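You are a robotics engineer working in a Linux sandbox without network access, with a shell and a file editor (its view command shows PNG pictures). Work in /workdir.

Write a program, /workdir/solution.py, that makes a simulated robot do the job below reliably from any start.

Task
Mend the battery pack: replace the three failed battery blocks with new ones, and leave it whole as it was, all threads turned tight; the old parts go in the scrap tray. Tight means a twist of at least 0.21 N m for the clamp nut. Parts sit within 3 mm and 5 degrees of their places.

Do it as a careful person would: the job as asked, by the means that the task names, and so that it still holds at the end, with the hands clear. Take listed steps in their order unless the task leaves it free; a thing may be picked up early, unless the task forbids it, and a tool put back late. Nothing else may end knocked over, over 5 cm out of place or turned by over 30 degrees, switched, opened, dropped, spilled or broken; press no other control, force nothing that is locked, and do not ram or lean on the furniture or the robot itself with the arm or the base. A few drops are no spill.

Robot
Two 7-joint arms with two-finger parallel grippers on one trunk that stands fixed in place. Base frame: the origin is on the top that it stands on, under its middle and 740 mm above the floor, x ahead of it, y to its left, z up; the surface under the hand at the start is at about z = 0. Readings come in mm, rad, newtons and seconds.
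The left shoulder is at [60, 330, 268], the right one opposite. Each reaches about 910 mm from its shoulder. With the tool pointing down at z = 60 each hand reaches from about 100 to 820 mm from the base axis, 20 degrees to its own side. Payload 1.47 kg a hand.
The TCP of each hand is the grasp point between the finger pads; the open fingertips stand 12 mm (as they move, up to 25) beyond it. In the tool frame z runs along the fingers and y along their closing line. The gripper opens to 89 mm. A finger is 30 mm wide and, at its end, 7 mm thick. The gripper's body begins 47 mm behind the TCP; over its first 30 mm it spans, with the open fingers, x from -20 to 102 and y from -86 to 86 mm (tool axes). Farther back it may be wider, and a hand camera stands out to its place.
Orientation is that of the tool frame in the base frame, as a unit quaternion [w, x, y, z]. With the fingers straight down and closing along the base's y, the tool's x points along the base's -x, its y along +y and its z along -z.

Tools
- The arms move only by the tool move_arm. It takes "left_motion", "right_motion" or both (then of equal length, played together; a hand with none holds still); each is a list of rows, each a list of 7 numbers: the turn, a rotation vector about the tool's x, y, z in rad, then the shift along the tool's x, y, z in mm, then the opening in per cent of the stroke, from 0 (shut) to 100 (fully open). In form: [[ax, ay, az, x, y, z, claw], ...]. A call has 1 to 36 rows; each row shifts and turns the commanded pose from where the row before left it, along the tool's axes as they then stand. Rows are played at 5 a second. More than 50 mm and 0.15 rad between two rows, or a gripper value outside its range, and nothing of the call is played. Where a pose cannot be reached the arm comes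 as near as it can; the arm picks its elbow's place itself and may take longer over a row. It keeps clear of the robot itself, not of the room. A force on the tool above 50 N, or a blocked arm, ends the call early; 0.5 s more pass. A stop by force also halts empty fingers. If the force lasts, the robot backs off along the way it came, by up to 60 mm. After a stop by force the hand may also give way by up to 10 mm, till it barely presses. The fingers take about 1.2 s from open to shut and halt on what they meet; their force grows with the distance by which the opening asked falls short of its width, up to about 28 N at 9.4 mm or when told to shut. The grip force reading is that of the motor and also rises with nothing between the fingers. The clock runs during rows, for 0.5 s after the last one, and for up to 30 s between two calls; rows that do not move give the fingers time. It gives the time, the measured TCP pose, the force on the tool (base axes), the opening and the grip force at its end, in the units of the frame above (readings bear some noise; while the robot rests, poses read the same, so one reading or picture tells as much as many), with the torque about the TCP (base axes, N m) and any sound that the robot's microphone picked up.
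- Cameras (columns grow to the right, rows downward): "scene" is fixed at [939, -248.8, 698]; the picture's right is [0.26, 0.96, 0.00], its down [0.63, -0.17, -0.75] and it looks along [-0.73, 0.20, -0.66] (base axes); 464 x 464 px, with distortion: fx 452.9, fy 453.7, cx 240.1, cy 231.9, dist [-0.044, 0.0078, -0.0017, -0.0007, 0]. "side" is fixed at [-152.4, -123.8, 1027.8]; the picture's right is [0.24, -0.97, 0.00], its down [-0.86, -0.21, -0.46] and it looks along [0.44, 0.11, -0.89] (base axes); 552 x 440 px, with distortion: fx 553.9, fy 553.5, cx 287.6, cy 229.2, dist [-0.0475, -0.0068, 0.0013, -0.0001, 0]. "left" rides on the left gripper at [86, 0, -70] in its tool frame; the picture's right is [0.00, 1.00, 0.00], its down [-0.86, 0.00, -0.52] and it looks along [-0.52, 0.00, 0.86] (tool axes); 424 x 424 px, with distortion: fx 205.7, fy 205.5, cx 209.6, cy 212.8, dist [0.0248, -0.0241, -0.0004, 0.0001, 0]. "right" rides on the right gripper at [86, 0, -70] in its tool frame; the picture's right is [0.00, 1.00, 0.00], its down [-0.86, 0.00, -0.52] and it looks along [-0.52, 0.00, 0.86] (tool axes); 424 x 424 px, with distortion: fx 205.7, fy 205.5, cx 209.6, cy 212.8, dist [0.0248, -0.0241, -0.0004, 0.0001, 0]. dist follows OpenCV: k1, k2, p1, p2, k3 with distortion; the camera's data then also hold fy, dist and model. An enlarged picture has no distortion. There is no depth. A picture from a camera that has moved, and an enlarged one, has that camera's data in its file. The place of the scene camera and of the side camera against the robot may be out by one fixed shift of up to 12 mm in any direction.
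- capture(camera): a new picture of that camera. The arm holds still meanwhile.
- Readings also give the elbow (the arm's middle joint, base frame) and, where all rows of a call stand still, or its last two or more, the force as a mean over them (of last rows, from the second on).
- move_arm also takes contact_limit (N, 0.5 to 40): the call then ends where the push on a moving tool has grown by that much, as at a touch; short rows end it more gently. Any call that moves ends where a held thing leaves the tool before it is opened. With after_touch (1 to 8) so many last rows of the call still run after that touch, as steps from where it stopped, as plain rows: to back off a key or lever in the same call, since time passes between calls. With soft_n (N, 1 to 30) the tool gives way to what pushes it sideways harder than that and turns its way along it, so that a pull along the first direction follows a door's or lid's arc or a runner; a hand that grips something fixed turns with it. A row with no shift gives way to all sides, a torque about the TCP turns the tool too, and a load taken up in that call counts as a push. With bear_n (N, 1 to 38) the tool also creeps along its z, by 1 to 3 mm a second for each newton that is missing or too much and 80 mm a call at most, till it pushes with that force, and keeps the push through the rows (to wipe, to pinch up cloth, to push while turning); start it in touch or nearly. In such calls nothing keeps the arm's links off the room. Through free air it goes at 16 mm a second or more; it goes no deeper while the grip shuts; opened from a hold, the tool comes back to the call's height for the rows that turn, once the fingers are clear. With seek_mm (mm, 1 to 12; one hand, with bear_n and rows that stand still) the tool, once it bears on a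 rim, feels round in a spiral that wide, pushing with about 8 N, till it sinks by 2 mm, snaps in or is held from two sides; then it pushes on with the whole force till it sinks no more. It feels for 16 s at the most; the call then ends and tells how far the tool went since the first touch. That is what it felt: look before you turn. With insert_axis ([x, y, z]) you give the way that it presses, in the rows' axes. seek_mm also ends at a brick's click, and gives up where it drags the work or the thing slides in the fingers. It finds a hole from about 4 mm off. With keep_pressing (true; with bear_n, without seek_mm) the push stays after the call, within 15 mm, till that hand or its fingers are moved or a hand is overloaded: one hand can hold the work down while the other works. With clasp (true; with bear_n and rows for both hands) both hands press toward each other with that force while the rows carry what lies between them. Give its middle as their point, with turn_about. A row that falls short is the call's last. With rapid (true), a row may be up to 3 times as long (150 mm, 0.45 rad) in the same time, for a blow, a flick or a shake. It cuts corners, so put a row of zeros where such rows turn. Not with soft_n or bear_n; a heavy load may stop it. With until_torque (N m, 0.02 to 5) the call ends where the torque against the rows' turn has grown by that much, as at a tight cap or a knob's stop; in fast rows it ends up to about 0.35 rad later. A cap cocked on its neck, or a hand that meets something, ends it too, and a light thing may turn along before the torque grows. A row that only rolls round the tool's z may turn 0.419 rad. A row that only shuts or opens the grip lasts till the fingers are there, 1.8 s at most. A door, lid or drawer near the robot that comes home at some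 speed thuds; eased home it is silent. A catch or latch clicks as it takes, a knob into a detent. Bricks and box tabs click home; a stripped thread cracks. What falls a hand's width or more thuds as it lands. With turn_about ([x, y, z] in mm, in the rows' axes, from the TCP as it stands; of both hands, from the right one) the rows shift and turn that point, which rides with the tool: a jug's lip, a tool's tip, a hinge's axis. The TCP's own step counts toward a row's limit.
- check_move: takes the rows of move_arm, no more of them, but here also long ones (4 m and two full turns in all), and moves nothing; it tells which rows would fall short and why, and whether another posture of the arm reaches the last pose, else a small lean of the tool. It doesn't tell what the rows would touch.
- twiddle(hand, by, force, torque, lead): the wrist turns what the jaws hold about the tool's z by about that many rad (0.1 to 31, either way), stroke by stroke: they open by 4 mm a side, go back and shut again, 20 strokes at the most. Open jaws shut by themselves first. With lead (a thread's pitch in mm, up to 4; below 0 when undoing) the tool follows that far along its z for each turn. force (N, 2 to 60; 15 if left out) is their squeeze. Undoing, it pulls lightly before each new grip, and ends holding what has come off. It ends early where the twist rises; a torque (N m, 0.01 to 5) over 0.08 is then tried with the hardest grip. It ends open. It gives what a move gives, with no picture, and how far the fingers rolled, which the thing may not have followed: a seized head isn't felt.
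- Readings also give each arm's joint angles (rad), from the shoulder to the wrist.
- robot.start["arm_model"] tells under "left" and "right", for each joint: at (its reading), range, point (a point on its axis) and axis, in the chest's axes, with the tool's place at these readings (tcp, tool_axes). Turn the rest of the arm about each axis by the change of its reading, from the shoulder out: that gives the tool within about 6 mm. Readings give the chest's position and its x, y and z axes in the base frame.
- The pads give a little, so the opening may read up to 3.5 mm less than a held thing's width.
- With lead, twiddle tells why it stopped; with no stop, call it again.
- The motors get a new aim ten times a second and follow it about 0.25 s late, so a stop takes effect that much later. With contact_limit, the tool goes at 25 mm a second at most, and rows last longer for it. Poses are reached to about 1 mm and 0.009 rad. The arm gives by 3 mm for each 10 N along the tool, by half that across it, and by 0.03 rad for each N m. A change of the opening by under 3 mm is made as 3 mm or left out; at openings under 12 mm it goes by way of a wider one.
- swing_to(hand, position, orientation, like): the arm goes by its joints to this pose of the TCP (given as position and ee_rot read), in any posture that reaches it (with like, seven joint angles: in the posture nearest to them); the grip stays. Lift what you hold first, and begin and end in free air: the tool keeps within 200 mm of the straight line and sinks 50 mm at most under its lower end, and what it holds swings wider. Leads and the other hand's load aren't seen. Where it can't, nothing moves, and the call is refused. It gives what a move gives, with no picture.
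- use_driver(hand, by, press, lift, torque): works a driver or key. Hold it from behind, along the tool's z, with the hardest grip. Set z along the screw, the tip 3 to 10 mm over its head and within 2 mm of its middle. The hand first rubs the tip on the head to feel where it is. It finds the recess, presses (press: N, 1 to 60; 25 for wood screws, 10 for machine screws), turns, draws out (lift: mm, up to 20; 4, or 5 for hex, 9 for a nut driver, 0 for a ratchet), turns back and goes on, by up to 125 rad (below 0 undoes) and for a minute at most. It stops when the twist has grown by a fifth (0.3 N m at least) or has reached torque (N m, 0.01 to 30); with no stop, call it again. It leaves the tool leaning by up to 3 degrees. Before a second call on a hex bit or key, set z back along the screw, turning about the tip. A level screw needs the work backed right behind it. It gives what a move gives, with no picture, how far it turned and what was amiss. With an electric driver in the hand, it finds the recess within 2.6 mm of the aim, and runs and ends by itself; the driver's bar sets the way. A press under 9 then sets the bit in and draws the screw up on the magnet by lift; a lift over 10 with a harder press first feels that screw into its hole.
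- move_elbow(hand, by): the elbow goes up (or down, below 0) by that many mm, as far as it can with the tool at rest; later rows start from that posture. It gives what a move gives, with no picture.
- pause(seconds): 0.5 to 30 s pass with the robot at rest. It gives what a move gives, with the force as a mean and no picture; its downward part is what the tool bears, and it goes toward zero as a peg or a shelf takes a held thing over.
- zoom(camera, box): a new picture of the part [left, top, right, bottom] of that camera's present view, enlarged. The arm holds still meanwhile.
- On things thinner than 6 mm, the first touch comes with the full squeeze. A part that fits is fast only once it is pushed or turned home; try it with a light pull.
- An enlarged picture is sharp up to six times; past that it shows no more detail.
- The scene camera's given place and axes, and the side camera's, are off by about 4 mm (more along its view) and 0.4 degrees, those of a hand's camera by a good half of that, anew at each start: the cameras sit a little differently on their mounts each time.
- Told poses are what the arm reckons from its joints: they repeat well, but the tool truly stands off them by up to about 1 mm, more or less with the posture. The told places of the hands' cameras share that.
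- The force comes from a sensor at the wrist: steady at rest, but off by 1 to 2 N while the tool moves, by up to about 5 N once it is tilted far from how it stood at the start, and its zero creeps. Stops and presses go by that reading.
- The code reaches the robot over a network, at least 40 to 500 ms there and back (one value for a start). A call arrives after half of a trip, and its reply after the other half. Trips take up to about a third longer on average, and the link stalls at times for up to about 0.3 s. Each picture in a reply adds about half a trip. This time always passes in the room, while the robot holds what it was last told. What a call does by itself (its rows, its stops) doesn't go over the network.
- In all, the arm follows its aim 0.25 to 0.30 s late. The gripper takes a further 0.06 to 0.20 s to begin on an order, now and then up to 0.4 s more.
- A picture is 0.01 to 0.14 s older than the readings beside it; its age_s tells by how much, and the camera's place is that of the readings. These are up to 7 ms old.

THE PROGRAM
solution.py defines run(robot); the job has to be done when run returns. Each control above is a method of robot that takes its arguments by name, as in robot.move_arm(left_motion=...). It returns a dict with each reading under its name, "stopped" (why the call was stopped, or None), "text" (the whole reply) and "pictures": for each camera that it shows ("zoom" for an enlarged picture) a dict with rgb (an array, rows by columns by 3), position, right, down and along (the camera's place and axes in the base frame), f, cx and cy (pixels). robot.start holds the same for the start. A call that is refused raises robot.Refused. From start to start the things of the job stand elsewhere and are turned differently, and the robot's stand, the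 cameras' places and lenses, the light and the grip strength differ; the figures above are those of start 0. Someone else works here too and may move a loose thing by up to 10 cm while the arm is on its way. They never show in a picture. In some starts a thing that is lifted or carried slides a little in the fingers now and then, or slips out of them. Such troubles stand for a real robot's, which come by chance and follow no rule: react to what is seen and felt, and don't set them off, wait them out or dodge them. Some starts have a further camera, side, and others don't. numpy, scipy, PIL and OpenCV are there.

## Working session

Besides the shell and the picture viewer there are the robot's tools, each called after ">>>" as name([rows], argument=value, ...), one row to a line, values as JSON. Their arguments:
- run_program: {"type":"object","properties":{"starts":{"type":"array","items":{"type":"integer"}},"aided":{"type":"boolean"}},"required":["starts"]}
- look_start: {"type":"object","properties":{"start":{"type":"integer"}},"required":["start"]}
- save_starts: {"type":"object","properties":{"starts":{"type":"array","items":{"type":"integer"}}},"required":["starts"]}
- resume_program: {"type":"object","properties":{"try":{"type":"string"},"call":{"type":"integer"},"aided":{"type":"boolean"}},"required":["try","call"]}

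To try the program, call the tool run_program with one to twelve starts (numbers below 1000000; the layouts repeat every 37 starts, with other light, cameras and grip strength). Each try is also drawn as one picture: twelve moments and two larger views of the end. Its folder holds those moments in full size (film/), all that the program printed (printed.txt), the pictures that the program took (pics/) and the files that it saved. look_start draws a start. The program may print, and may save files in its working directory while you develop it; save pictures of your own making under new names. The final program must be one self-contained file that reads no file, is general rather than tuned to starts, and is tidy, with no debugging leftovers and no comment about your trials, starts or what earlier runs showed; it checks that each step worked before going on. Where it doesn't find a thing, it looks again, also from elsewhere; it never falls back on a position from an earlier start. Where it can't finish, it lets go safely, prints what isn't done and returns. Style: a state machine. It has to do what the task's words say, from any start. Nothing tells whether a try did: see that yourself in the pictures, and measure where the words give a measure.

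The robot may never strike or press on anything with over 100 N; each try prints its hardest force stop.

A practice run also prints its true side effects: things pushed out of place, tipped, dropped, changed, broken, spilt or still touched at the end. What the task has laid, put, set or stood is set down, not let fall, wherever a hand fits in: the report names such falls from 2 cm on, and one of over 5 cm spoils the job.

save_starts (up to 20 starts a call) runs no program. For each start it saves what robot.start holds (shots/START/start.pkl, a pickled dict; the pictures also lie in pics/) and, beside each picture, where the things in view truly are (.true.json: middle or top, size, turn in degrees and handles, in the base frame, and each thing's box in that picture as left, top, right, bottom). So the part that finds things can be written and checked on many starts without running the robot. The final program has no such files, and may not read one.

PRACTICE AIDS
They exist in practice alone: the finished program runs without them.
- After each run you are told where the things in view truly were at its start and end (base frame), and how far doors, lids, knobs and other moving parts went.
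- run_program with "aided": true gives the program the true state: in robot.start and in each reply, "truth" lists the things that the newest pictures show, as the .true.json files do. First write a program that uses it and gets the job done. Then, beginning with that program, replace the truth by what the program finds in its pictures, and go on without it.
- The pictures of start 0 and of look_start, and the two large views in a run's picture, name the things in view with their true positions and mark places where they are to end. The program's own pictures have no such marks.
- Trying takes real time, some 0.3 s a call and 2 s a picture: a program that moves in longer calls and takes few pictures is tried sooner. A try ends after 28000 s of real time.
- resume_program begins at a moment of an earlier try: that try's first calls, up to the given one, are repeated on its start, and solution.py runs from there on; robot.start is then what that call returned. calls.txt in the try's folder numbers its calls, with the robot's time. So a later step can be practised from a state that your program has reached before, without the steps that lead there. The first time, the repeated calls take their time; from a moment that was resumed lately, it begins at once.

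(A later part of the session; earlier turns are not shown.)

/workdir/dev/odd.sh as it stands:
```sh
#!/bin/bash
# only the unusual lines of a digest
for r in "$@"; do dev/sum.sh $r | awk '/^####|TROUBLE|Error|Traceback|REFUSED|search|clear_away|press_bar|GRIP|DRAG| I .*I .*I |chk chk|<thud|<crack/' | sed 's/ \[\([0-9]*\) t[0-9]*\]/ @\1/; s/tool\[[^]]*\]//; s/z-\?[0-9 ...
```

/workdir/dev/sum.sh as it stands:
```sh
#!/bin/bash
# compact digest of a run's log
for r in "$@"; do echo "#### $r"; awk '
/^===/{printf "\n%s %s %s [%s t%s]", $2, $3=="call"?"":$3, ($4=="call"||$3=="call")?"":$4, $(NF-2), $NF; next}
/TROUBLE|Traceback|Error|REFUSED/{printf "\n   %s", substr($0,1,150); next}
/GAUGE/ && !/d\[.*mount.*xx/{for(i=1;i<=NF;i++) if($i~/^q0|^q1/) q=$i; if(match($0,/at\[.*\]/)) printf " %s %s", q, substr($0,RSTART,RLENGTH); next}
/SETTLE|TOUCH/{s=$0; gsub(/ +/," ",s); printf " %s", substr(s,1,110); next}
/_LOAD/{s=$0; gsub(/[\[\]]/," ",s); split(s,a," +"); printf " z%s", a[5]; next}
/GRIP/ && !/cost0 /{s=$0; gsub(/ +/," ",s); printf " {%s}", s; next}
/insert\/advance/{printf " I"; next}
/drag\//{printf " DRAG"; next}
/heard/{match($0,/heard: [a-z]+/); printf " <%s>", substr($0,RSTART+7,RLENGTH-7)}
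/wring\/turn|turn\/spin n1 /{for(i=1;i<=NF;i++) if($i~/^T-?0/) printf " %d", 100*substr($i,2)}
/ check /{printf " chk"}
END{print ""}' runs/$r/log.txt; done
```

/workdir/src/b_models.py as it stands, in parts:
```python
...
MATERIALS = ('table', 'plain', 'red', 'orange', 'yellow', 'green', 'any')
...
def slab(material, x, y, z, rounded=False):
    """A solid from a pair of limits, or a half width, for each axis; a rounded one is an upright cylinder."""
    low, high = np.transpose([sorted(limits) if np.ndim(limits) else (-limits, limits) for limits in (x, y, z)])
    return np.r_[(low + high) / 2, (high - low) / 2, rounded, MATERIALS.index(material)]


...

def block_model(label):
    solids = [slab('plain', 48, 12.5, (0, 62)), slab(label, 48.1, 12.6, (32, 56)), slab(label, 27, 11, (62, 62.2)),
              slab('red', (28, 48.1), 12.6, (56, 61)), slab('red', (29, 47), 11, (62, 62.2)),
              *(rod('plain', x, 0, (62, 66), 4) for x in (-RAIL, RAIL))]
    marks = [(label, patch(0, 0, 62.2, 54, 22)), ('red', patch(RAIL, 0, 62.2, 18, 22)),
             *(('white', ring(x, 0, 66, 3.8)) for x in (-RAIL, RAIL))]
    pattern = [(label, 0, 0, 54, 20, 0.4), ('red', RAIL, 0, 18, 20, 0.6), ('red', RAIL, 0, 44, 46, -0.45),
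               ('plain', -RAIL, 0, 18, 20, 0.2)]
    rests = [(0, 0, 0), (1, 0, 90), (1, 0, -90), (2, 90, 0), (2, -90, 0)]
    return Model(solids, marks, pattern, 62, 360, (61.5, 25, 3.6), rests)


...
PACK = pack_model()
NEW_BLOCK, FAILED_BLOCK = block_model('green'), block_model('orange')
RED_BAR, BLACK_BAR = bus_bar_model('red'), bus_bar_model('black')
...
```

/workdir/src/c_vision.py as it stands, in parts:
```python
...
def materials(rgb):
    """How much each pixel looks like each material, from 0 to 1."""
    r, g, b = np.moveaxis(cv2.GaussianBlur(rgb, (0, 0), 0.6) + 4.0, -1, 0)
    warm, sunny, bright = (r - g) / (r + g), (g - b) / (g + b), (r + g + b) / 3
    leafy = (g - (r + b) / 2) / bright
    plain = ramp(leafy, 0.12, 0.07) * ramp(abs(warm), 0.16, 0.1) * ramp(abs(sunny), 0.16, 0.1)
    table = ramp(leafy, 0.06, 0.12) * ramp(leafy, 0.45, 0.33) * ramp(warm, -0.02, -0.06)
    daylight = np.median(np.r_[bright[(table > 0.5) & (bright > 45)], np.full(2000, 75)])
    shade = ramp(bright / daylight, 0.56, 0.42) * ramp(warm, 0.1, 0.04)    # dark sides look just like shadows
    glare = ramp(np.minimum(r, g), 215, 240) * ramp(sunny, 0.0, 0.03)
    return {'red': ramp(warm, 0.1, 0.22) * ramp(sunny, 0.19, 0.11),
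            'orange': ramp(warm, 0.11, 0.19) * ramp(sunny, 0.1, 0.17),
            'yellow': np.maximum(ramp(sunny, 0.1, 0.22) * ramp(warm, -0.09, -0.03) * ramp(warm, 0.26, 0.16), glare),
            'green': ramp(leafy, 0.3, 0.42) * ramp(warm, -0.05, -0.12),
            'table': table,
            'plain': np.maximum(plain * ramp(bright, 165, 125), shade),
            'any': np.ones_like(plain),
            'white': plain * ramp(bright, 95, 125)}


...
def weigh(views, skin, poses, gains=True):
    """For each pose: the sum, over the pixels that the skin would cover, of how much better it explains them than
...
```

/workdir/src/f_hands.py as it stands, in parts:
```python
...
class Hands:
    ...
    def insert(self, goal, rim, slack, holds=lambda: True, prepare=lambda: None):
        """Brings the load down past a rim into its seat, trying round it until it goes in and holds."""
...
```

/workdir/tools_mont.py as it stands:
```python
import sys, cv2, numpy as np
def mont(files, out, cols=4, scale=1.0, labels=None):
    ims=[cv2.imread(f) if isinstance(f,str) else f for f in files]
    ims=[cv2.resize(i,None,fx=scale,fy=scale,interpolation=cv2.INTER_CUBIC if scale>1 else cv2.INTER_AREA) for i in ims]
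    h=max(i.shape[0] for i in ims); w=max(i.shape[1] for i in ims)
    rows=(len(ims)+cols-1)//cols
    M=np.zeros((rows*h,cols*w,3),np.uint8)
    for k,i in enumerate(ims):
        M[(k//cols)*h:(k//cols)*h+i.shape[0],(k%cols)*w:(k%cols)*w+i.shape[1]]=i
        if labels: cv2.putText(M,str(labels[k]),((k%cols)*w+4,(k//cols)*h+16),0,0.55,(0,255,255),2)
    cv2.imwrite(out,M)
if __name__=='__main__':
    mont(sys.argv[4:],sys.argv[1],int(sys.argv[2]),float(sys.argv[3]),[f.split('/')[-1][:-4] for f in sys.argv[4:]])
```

View /workdir/tmp/m.png

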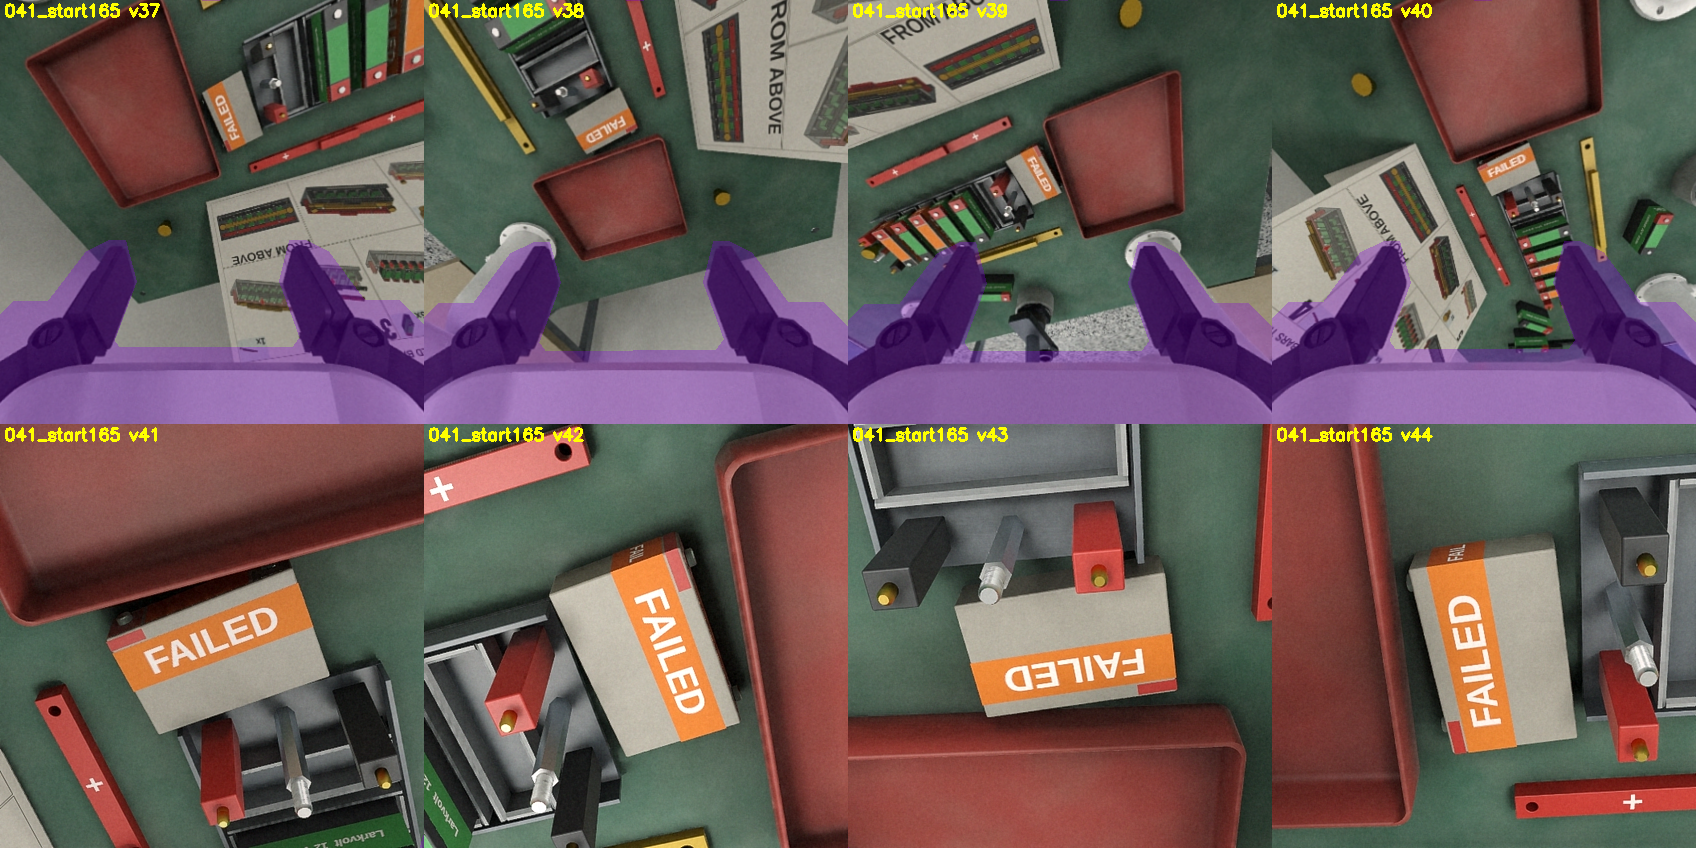

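```bash
cd /workdir; python dev/fv.py 4 1 041_start185:43,44,45,46,55,56,57,58; cat dev/cases.py dev/t13.py; grep -n "MATERIALS\|skin\[:, 6\]" src/*.py
```

```text
"""collects the close-look searches with their truth"""
from fv import *
import os
NAME={'NEW_BLOCK':'battery block','FAILED_BLOCK':'failed battery block','RED_BAR':'red bus bar','BLACK_BAR':'black bus bar','CLAMP_BAR':'clamp bar','NUT':'clamp nut'}
def cases():
    out=[]
    for run in sorted(os.listdir('/workdir/runs')):
        if run<'024' or not os.path.exists(f'/workdir/runs/{run}/fits.pkl'): continue
        try: F=fits(run)
        except Exception as e: continue
        last=[]
        for f in F:
            if f['who'] not in('search/seen_at','search/seek') or f['model'] not in NAME: continue
            ds=[pickle.load(open(f'/workdir/runs/{run}/v/{n:03d}.pkl','rb')) for n in f['views']]
            if 'things' not in ds[0]: continue
            close=ds[0]['tool'][2,3]<280 and len(ds)<=4
            known=[apply(T,globals()[m].centre) for m,T in ds[0]['things'] if m==f['model']]
            ts={tuple(t['centre']):t for d in ds for t in d['truth'] or [] if t['name']==NAME[f['model']] and 'centre' in t}
            ts=[t for t in ts.values() if all(np.linalg.norm(np.array(t['centre'])-k)>12 for k in known)]
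            if not ts: continue
            c=apply(f['result'],globals()[f['model']].centre); t=min(ts,key=lambda t:np.linalg.norm(c-t['centre']))
            key=(f['model'],close,t['tilt']//10,*(np.array(t['centre'])//(400 if run=='040_start152' else 15)))
            if key in last: continue
            last.append(key)
            out.append(dict(run=run,views=f['views'],model=f['model'],T=f['result'],truth=t,close=close))
    return out
if __name__=='__main__':
    cs=cases(); pickle.dump(cs,open('/workdir/tmp/cases.pkl','wb'))
    print(len(cs),sum(c['close'] for c in cs))
from fv import *
import time
part=int(sys.argv[1]); cs=pickle.load(open('/workdir/tmp/cases.pkl','rb'))
for i,c in enumerate(cs):
    if i%2!=part or (not c['close'] and len(c['views'])>4): continue
    m=globals()[c['model']]; t=c['truth']; vs=seen(c['run'],c['views']); t0=time.time()
    if c['close']:
        T=seek(vs,m,apply(c['T'],m.centre)[:2],[m.half.max()+20],False); w='close'
        fl=0
        for n,P in vs[0].d['things'] if T is not None else ():
            if n in('PACK','TRAY') and (abs(apply(inv(P),apply(T,m.centre)))<globals()[n].half)[:2].all(): fl=6 if n=='PACK' else 4
        if T is not None: T=lay_flat(vs,m,T,fl)
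    else:
        T=seek(vs,m,np.median([v.d['tool'][:2,3] for v in vs],0),(50,120,250),False); w='first'
    ok=T is not None; T=T if ok else np.eye(4); match,gain=likeness(vs,m,T)
    e=np.linalg.norm(apply(T,m.centre)-t['centre']); e0=np.linalg.norm(apply(c['T'],m.centre)-t['centre']); dt=tilt(T)-t['tilt']
    bad=not ok or (e>3 or abs(dt)>8 if c['close'] else e>15)
    print('BAD' if bad else 'ok ',c['run'][:3],c['run'][9:].ljust(3),str(c['views'][0]).rjust(3),c['model'][:7].ljust(7),w,f"true z{t['centre'][2]:3.0f} t{t['tilt']:3.0f} | old e{e0:.1f} t{tilt(c['T']):.0f} | new e{e:.1f} t{tilt(T):.0f} m{match:.2f} g{gain:.2f} {time.time()-t0:.1f}s",flush=True)
src/b_models.py:45:MATERIALS = ('table', 'plain', 'red', 'orange', 'yellow', 'green', 'any')
src/b_models.py:55:    return np.r_[(low + high) / 2, (high - low) / 2, rounded, MATERIALS.index(material)]
src/c_vision.py:80:        shown = np.where(((hits > table[0]) & (hits < table[1])).all(-1), 0, MATERIALS.index('any'))
src/c_vision.py:91:                             for k, name in enumerate(MATERIALS)], 0)
src/c_vision.py:92:        self.clear = self.depth * self.open * (shown != MATERIALS.index('any'))
src/c_vision.py:94:        self.gains = np.stack([self.looks[name] - self.known for name in MATERIALS])
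src/c_vision.py:230:        gain = view.gains.take(at + np.int32(skin[:, 6]) * height * width)
src/c_vision.py:275:        votes += seen * view.gains[np.unique(model.skin[:, 6]).astype(int)].max(0)[at]
src/g_job.py:166:            orange, green = (np.divide(*weigh(views, model.skin[model.skin[:, 6] > 2], poses, False))
```

View /workdir/tmp/m.png

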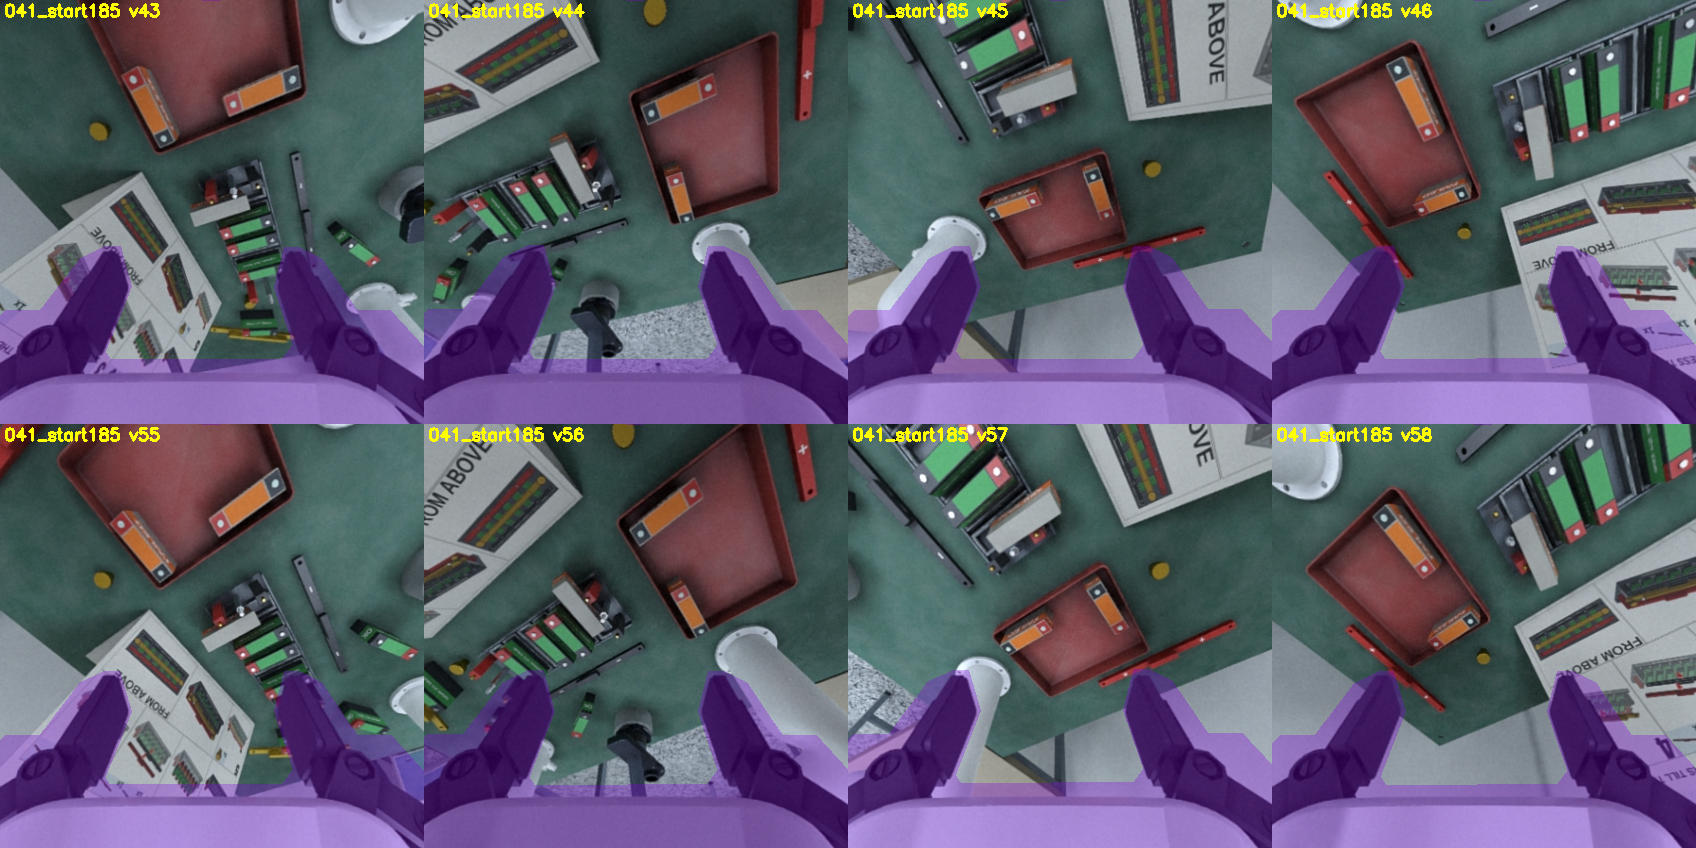

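```bash
cd /workdir; cp -r src old/src_v2f; python - <<'E'
import sys; sys.path.insert(0,'dev'); from ed import *
sub(B,"MATERIALS = ('table', 'plain', 'red',","MATERIALS = ('table', 'plain', 'pale', 'red',")
sub(B,"def block_model(label):\n    solids = [slab('plain', 48, 12.5, (0, 62)),","def block_model(body, label):\n    solids = [slab(body, 48, 12.5, (0, 62)),")
sub(B,"block_model('green'), block_model('orange')","block_model('plain', 'green'), block_model('pale', 'orange')")
sub(C,"            'any': np.ones_like(plain),","            'pale': np.maximum(plain, shade),\n            'any': np.ones_like(plain),")
sub(G,"""            orange, green = (np.divide(*weigh(views, model.skin[model.skin[:, 6] > 2], poses, False))
                             for model in (FAILED_BLOCK, NEW_BLOCK))
""","""            orange, green = (np.divide(*weigh(views, skin[skin[:, 6] == MATERIALS.index(label)], poses, False))
                             for skin, label in ((FAILED_BLOCK.skin, 'orange'), (NEW_BLOCK.skin, 'green')))
""")
E
cd dev; cat viz.py | head -20; nproc; python cases.py; (python t13.py 0 > ../tmp/t13_0.txt &  python t13.py 1 > ../tmp/t13_1.txt; wait); cat ../tmp/t13_[01].txt | grep -c ok; cat ../tmp/t13_[01].txt | grep "BAD\|FAILED"
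```

```text
import sys,pickle,glob
sys.path.insert(0,'/workdir')
import numpy as np, cv2
np.set_printoptions(precision=2,suppress=True,linewidth=200)
from tools_mont import mont
G={}
for f in sorted(glob.glob('/workdir/src/[a-c]_*.py')): exec(compile(open(f).read(),f,'exec'),globals())
def load(p): return pickle.load(open(p+'.pkl','rb'))
def toolof(pic,h):
    q=pic['last'][h+'_ee_rot']; T=np.eye(4); T[:3,:3]=Rotation.from_quat([*q[1:],q[0]]).as_matrix(); T[:3,3]=pic['last'][h+'_position']; return T
def mkview(pic,h,mount=np.eye(4)):
    T=toolof(pic,h); return View(pic,mount,[apply(T,s) for s in gripper_solids(pic['last'][h+'_width'])])
def draw(view,items,s=2,camera=None,edges=None):
    im=cv2.resize(view.rgb[:,:,::-1].astype(np.uint8),None,fx=s,fy=s,interpolation=cv2.INTER_CUBIC)
    m=cv2.resize(view.open,None,fx=s,fy=s,interpolation=cv2.INTER_NEAREST)<0.5
    im[m]=(im[m]*0.7+np.array([70,0,40])).astype(np.uint8)
    for model,T in items:
        for ch,p in model.marks:
            uv=(view.project(apply(T,p),camera)[0].clip(-3000,3000)+0.5)*s-0.5
            cv2.polylines(im,[cv2.convexHull((uv*16).astype(np.int32))],True,(255,255,0),1,cv2.LINE_AA,4)
2
335 166
322
BAD 040 154  40 NUT     first true z 15 t  0 | old e6.6 t18 | new e21.0 t180 m0.99 g0.97 3.2s
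ok  040 156  40 FAILED_ first true z 48 t 31 | old e8.3 t16 | new e10.6 t15 m0.73 g0.49 3.2s
ok  040 156 216 FAILED_ first true z 48 t 29 | old e10.0 t17 | new e10.6 t15 m0.67 g0.34 2.6s
ok  040 157  37 FAILED_ first true z 39 t  0 | old e2.6 t4 | new e3.2 t3 m0.69 g0.46 4.3s
BAD 040 158  96 FAILED_ first true z 39 t  0 | old e201.6 t106 | new e179.9 t119 m0.79 g0.73 3.4s
ok  041 156  44 FAILED_ close true z 39 t  0 | old e3.4 t5 | new e0.3 t0 m0.84 g0.62 1.0s
ok  041 158  98 FAILED_ close true z 58 t 44 | old e0.5 t44 | new e0.4 t43 m0.83 g0.72 0.4s
BAD 041 160  37 RED_BAR close true z 12 t180 | old e1.6 t169 | new e1.7 t168 m0.83 g0.82 0.3s
BAD 041 160  45 RED_BAR close true z 12 t180 | old e1.4 t171 | new e1.3 t171 m0.83 g0.83 0.3s
ok  041 160 141 FAILED_ close true z 39 t  0 | old e1.3 t1 | new e0.5 t0 m0.83 g0.60 0.4s
ok  041 160 150 FAILED_ close true z 51 t 21 | old e1.1 t21 | new e1.3 t22 m0.84 g0.52 0.4s
ok  041 160 158 FAILED_ close true z 51 t 21 | old e1.5 t21 | new e1.4 t22 m0.84 g0.53 0.5s
ok  041 160 227 FAILED_ close true z 51 t 21 | old e1.3 t19 | new e1.2 t17 m0.80 g0.49 0.4s
BAD 041 161  46 CLAMP_B close true z  9 t104 | old e1.0 t107 | new e5.0 t0 m0.97 g0.91 0.4s
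ok  041 162  41 FAILED_ close true z 39 t  0 | old e1.5 t1 | new e0.9 t0 m0.85 g0.59 0.5s
BAD 041 164  65 NEW_BLO close true z 16 t 88 | old e2.8 t88 | new e3.8 t90 m0.85 g0.74 0.4s
ok  041 165  41 FAILED_ close true z 13 t 90 | old e1.7 t91 | new e2.2 t90 m0.89 g0.83 0.4s
BAD 041 166  99 NUT     close true z 16 t 73 | old e0.6 t70 | new e1.7 t90 m0.53 g0.43 0.5s
ok  041 185  43 FAILED_ first true z 53 t163 | old e188.4 t1 | new e6.2 t163 m0.91 g0.68 1.0s
BAD 024 0    84 NEW_BLO close true z 48 t 90 | old e2.6 t89 | new e3.1 t90 m0.83 g0.64 1.6s
BAD 040 148 147 NUT     close true z 12 t 73 | old e1.0 t75 | new e1.9 t90 m0.90 g0.78 1.2s
BAD 040 149  55 NEW_BLO close true z 56 t 28 | old e2.7 t32 | new e3.1 t27 m0.82 g0.55 1.5s
ok  040 156  44 FAILED_ close true z 48 t 31 | old e3.1 t27 | new e2.5 t26 m0.80 g0.51 1.1s
BAD 040 156 220 FAILED_ close true z 48 t 29 | old e3.8 t24 | new e5.5 t19 m0.78 g0.50 1.6s
ok  040 157  41 FAILED_ close true z 39 t  0 | old e1.6 t1 | new e0.9 t0 m0.83 g0.64 2.0s
ok  041 156  40 FAILED_ first true z 39 t  0 | old e57.8 t90 | new e4.9 t7 m0.74 g0.41 4.0s
ok  041 158  94 FAILED_ first true z 58 t 44 | old e0.8 t44 | new e1.1 t44 m0.78 g0.69 3.6s
ok  041 160 137 FAILED_ first true z 39 t  0 | old e1.6 t2 | new e3.2 t3 m0.70 g0.43 4.1s
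ok  041 160 146 FAILED_ first true z 51 t 21 | old e8.1 t18 | new e7.1 t17 m0.69 g0.34 5.4s
ok  041 160 154 FAILED_ first true z 51 t 21 | old e6.5 t18 | new e7.4 t17 m0.70 g0.34 5.9s
BAD 041 160 223 FAILED_ first true z 51 t 21 | old e23.1 t22 | new e23.5 t23 m0.66 g0.47 5.3s
ok  041 162  37 FAILED_ first true z 39 t  0 | old e3.1 t3 | new e3.5 t2 m0.75 g0.44 4.3s
ok  041 165  37 FAILED_ first true z 13 t 90 | old e2.9 t90 | new e1.8 t90 m0.81 g0.77 3.0s
BAD 041 167  86 BLACK_B close true z 11 t115 | old e1.3 t109 | new e3.5 t90 m0.83 g0.71 1.1s
```

```bash
cd /workdir; W=230 N=70 dev/odd.sh 041_start160; W=230 N=40 dev/odd.sh 041_start161
```

```text
#### 041_start160
   !!! TROUBLE put_aside INJECTED drop of the red bus bar at [380.41  25.52 134.52]
search red bus @179  SETTLE red bus bar astray [392.05 37.93 24.14 -92.76] tilt 169 err[1.32 0.79 0.36] dyaw0.2 tilt180
clear_away red bus @207 DRAG DRAG
search red bus @213  SETTLE red bus bar astray [440.51 35.88 23.68 -93.11] tilt 171 err[-1.34 -0.01 -0.17] dyaw-0.1 tilt180
clear_away red bus @237 { GRIP left red bus bar astray cost18 width16.0 open36.0 steps1.5  lean9 wind124}
search red bus @251  SETTLE red bus bar astray [230.88 467.28 8. 165.68] tilt 90 err[-0.24 -0.31 -0. ] dyaw0.7 tilt90
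clear_away red bus @278 { GRIP left red bus bar astray cost18 width24.0 open44.0 steps0.5  lean0 wind128}
search red bus @293  SETTLE red bus bar astray [231.17 465.52 8. 161.75] tilt 90 err[-0.25 0.02 0. ] dyaw-1.2 tilt90
clear_away red bus @319 { GRIP left red bus bar astray cost18 width24.0 open44.0 steps0.5  lean0 wind127}
search red bus @334  SETTLE red bus bar astray [226.73 449.32 8. 162.4 ] tilt 90 err[ 0.6 -0.26 -0. ] dyaw-2.6 tilt90
clear_away red bus @361 { GRIP left red bus bar astray cost18 width24.0 open44.0 steps0.5  lean0 wind132}
search red bus @377  SETTLE red bus bar astray [227.55 457.06 8. 158.55] tilt 90 err[-0.55 0.47 0. ] dyaw-6.4 tilt90
clear_away red bus @405 { GRIP left red bus bar astray cost18 width24.0 open44.0 steps0.5  lean0 wind130}
   !!! TROUBLE clear_away the left arm did not get there
clear_away red bus @417 { GRIP left red bus bar astray cost18 width24.0 open44.0 steps0.5  lean0 wind310}
   !!! TROUBLE clear_away the left arm did not get there
clear_away red bus @430 { GRIP left red bus bar astray cost20 width24.0 open44.0 steps0.5  lean0 wind132}
search red bus @447  SETTLE red bus bar astray [226.69 478.87 8. 144.69] tilt 90 err[-0.36 0.51 -0. ] dyaw-5.3 tilt90
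clear_away red bus @476 { GRIP left red bus bar astray cost18 width24.0 open44.0 steps0.5  lean0 wind109}
search red bus @491  SETTLE red bus bar astray [228.16 455.17 8. 163.7 ] tilt 90 err[ 0.06 -0.42 0. ] dyaw-1.3 tilt90
clear_away red bus @518 { GRIP left red bus bar astray cost18 width24.0 open44.0 steps0.5  lean0 wind131}
   !!! TROUBLE clear_away the left arm did not get there
clear_away red bus @530 { GRIP left red bus bar astray cost18 width24.0 open44.0 steps0.5  lean0 wind311}
   !!! TROUBLE clear_away the left arm did not get there
clear_away red bus @543 { GRIP left red bus bar astray cost20 width24.0 open44.0 steps0.5  lean0 wind133}
search red bus @560  SETTLE red bus bar table [230.48 486.22 0. 150.01] tilt 1 err[-0.6 0.12 -0.39] dyaw0.0 tilt0
   !!! TROUBLE scrap_block INJECTED drop of the failed block at [326.98 -98.13 177.55]
search failed block @617  SETTLE failed block pack [314.42 -64.45 6. 0.07] tilt 0 err[-0.28 -0.17 -0.24] dyaw0.0 tilt0
   !!! TROUBLE scrap_block INJECTED drop of the failed block on lifting
search failed block @650  SETTLE failed block astray [314.82 -58.02 20.33 0.01] tilt 21 err[-0.25 0.01 0.09] dyaw0.0 tilt21
scrap_block failed block @674 DRAG DRAG
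search failed block @679  SETTLE failed block astray [313.75 -57.83 20.51 0.01] tilt 21 err[-0.3 0.12 0.23] dyaw0.0 tilt21
scrap_block failed block @705 { GRIP right failed block astray cost23 width25.2 open28.6 steps0  lean21 wind223}
   !!! TROUBLE scrap_block the fingers do not get round the failed block
search failed block @713  SETTLE failed block astray [313.82 -58.05 20.46 0.06] tilt 21 err[-0.29 0.04 0.23] dyaw0.1 tilt21
scrap_block failed block @737 { GRIP right failed block astray cost23 width25.2 open28.6 steps0  lean21 wind43}
   !!! TROUBLE scrap_block the fingers do not get round the failed block
search failed block @746  SETTLE failed block astray [313.58 -59.42 19.67 -0.04] tilt 20 err[-0.46 -0.55 -0.26] dyaw-0.0 tilt21
scrap_block failed block @774 DRAG DRAG
search failed block @782  SETTLE failed block astray [313.84 -58.4 20.27 0.03] tilt 21 err[-0.25 -0.18 0.1 ] dyaw0.0 tilt21
scrap_block failed block @809 { GRIP right failed block astray cost23 width25.2 open28.6 steps0  lean21 wind43}
   !!! TROUBLE scrap_block the fingers do not get round the failed block
search failed block @817  SETTLE failed block astray [313.71 -59.22 20.03 -0.01] tilt 20 err[-0.39 -0.6 0.01] dyaw-0.0 tilt21
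scrap_block failed block @843 DRAG DRAG
search failed block @851  SETTLE failed block astray [306.28 -59.61 20.45 -1.88] tilt 21 err[-0.23 0.58 0.26] dyaw0.1 tilt21
scrap_block failed block @877 { GRIP right failed block astray cost19 width25.2 open28.6 steps0  lean21 wind226}
   !!! TROUBLE scrap_block the fingers do not get round the failed block
search failed block @884  SETTLE failed block astray [306.15 -60.13 20.1 -1.9 ] tilt 20 err[-0.34 0.35 0.02] dyaw0.1 tilt21
scrap_block failed block @910 { GRIP right failed block astray cost19 width25.2 open28.6 steps0  lean20 wind226}
   !!! TROUBLE scrap_block the fingers do not get round the failed block
search failed block @917  SETTLE failed block astray [306.15 -59.95 20.23 -1.79] tilt 21 err[-0.32 0.37 0.09] dyaw0.2 tilt21
scrap_block failed block @942 DRAG DRAG
search failed block @950  SETTLE failed block astray [312.23 -83.85 19.96 -0.26] tilt 21 err[-0.87 0.47 -0.17] dyaw-0.3 tilt21
   !!! TROUBLE scrap_block the fingers do not get round the failed block
search failed block @985  SETTLE failed block astray [312.37 -83.53 20.17 -0.27] tilt 21 err[-0.76 0.77 0.03] dyaw-0.3 tilt21
scrap_block failed block @1012 { GRIP right failed block astray cost20 width25.2 open45.2 steps0  lean40 wind42}
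   !!! TROUBLE scrap_block the fingers do not get round the failed block
search failed block @1024  SETTLE failed block astray [312.31 -83.4 20.17 -0.27] tilt 21 err[-0.81 -0.17 0. ] dyaw-0.3 tilt21
scrap_block failed block @1049 { GRIP right failed block astray cost19 width25.2 open45.2 steps0  lean40 wind41}
   !!! TROUBLE scrap_block the fingers do not get round the failed block
#### 041_start161
   !!! TROUBLE put_aside INJECTED drop of the clamp bar at [245.   -80.56 162.9 ]
search clamp bar @163  SETTLE clamp bar astray [ 206.17 -41.63 11.4 -113.75] tilt 104 err[-0.17 0.68 -0.51] dyaw0.3 tilt104
clear_away clamp bar @190 { GRIP right clamp bar astray cost22 width24.0 open44.0 steps0.5  lean14 wind173}
search clamp bar @205  SETTLE clamp bar astray [ 118.27 -206.68 11.4 105.07] tilt 104 err[ 0.03 0.29 -0.51] dyaw0.1 tilt104
clear_away clamp bar @234 chk chk chk chk chk chk chk chk chk chk chk chk chk chk chk chk chk chk chk chk chk chk
   !!! TROUBLE clear_away no hand gets to the clamp bar
clear_away clamp bar @259 chk chk chk chk chk chk chk chk chk chk chk chk chk chk chk chk chk chk chk chk chk chk
   !!! TROUBLE clear_away no hand gets to the clamp bar
clear_away clamp bar @283 chk chk chk chk chk chk chk chk chk chk chk chk chk chk chk chk chk chk chk chk chk chk
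   !!! TROUBLE clear_away no hand gets to the clamp bar
clear_away clamp bar @307 chk chk chk chk chk chk chk chk chk chk chk chk chk chk chk chk chk chk chk chk chk chk
   !!! TROUBLE clear_away no hand gets to the clamp bar
clear_away clamp bar @331 chk chk chk chk chk chk chk chk chk chk chk chk chk chk chk chk chk chk chk chk chk chk
   !!! TROUBLE clear_away no hand gets to the clamp bar
clear_away clamp bar @355 chk chk chk chk chk chk chk chk chk chk chk chk chk chk chk chk chk chk chk chk chk chk
   !!! TROUBLE clear_away no hand gets to the clamp bar
clear_away clamp bar @379 chk chk chk chk chk chk chk chk chk chk chk chk chk chk chk chk chk chk chk chk chk chk
   !!! TROUBLE clear_away no hand gets to the clamp bar
clear_away clamp bar @403 chk chk chk chk chk chk chk chk chk chk chk chk chk chk chk chk chk chk chk chk chk chk
   !!! TROUBLE clear_away no hand gets to the clamp bar
clear_away clamp bar @427 chk chk chk chk chk chk chk chk chk chk chk chk chk chk chk chk chk chk chk chk chk chk
   !!! TROUBLE clear_away no hand gets to the clamp bar
clear_away clamp bar @451 chk chk chk chk chk chk chk chk chk chk chk chk chk chk chk chk chk chk chk chk chk chk
   !!! TROUBLE clear_away no hand gets to the clamp bar
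clear_away clamp bar @475 chk chk chk chk chk chk chk chk chk chk chk chk chk chk chk chk chk chk chk chk chk chk
   !!! TROUBLE clear_away no hand gets to the clamp bar
clear_away clamp bar @499 chk chk chk chk chk chk chk chk chk chk chk chk chk chk chk chk chk chk chk chk chk chk
   !!! TROUBLE clear_away no hand gets to the clamp bar
clear_away clamp bar @523 chk chk chk chk chk chk chk chk chk chk chk chk chk chk chk chk chk chk chk chk chk chk
   !!! TROUBLE clear_away no hand gets to the clamp bar
clear_away clamp bar @547 chk chk chk chk chk chk chk chk chk chk chk chk chk chk chk chk chk chk chk chk chk chk
   !!! TROUBLE clear_away no hand gets to the clamp bar
clear_away clamp bar @571 chk chk chk chk chk chk chk chk chk chk chk chk chk chk chk chk chk chk chk chk chk chk
   !!! TROUBLE clear_away no hand gets to the clamp bar
clear_away clamp bar @595 chk chk chk chk chk chk chk chk chk chk chk chk chk chk chk chk chk chk chk chk chk chk
   !!! TROUBLE clear_away no hand gets to the clamp bar
clear_away clamp bar @619 chk chk chk chk chk chk chk chk chk chk chk chk chk chk chk chk chk chk chk chk chk chk
   !!! TROUBLE clear_away no hand gets to the clamp bar
clear_away clamp bar @643 chk chk chk chk chk chk chk chk chk chk chk chk chk chk chk chk chk chk chk chk chk chk
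```

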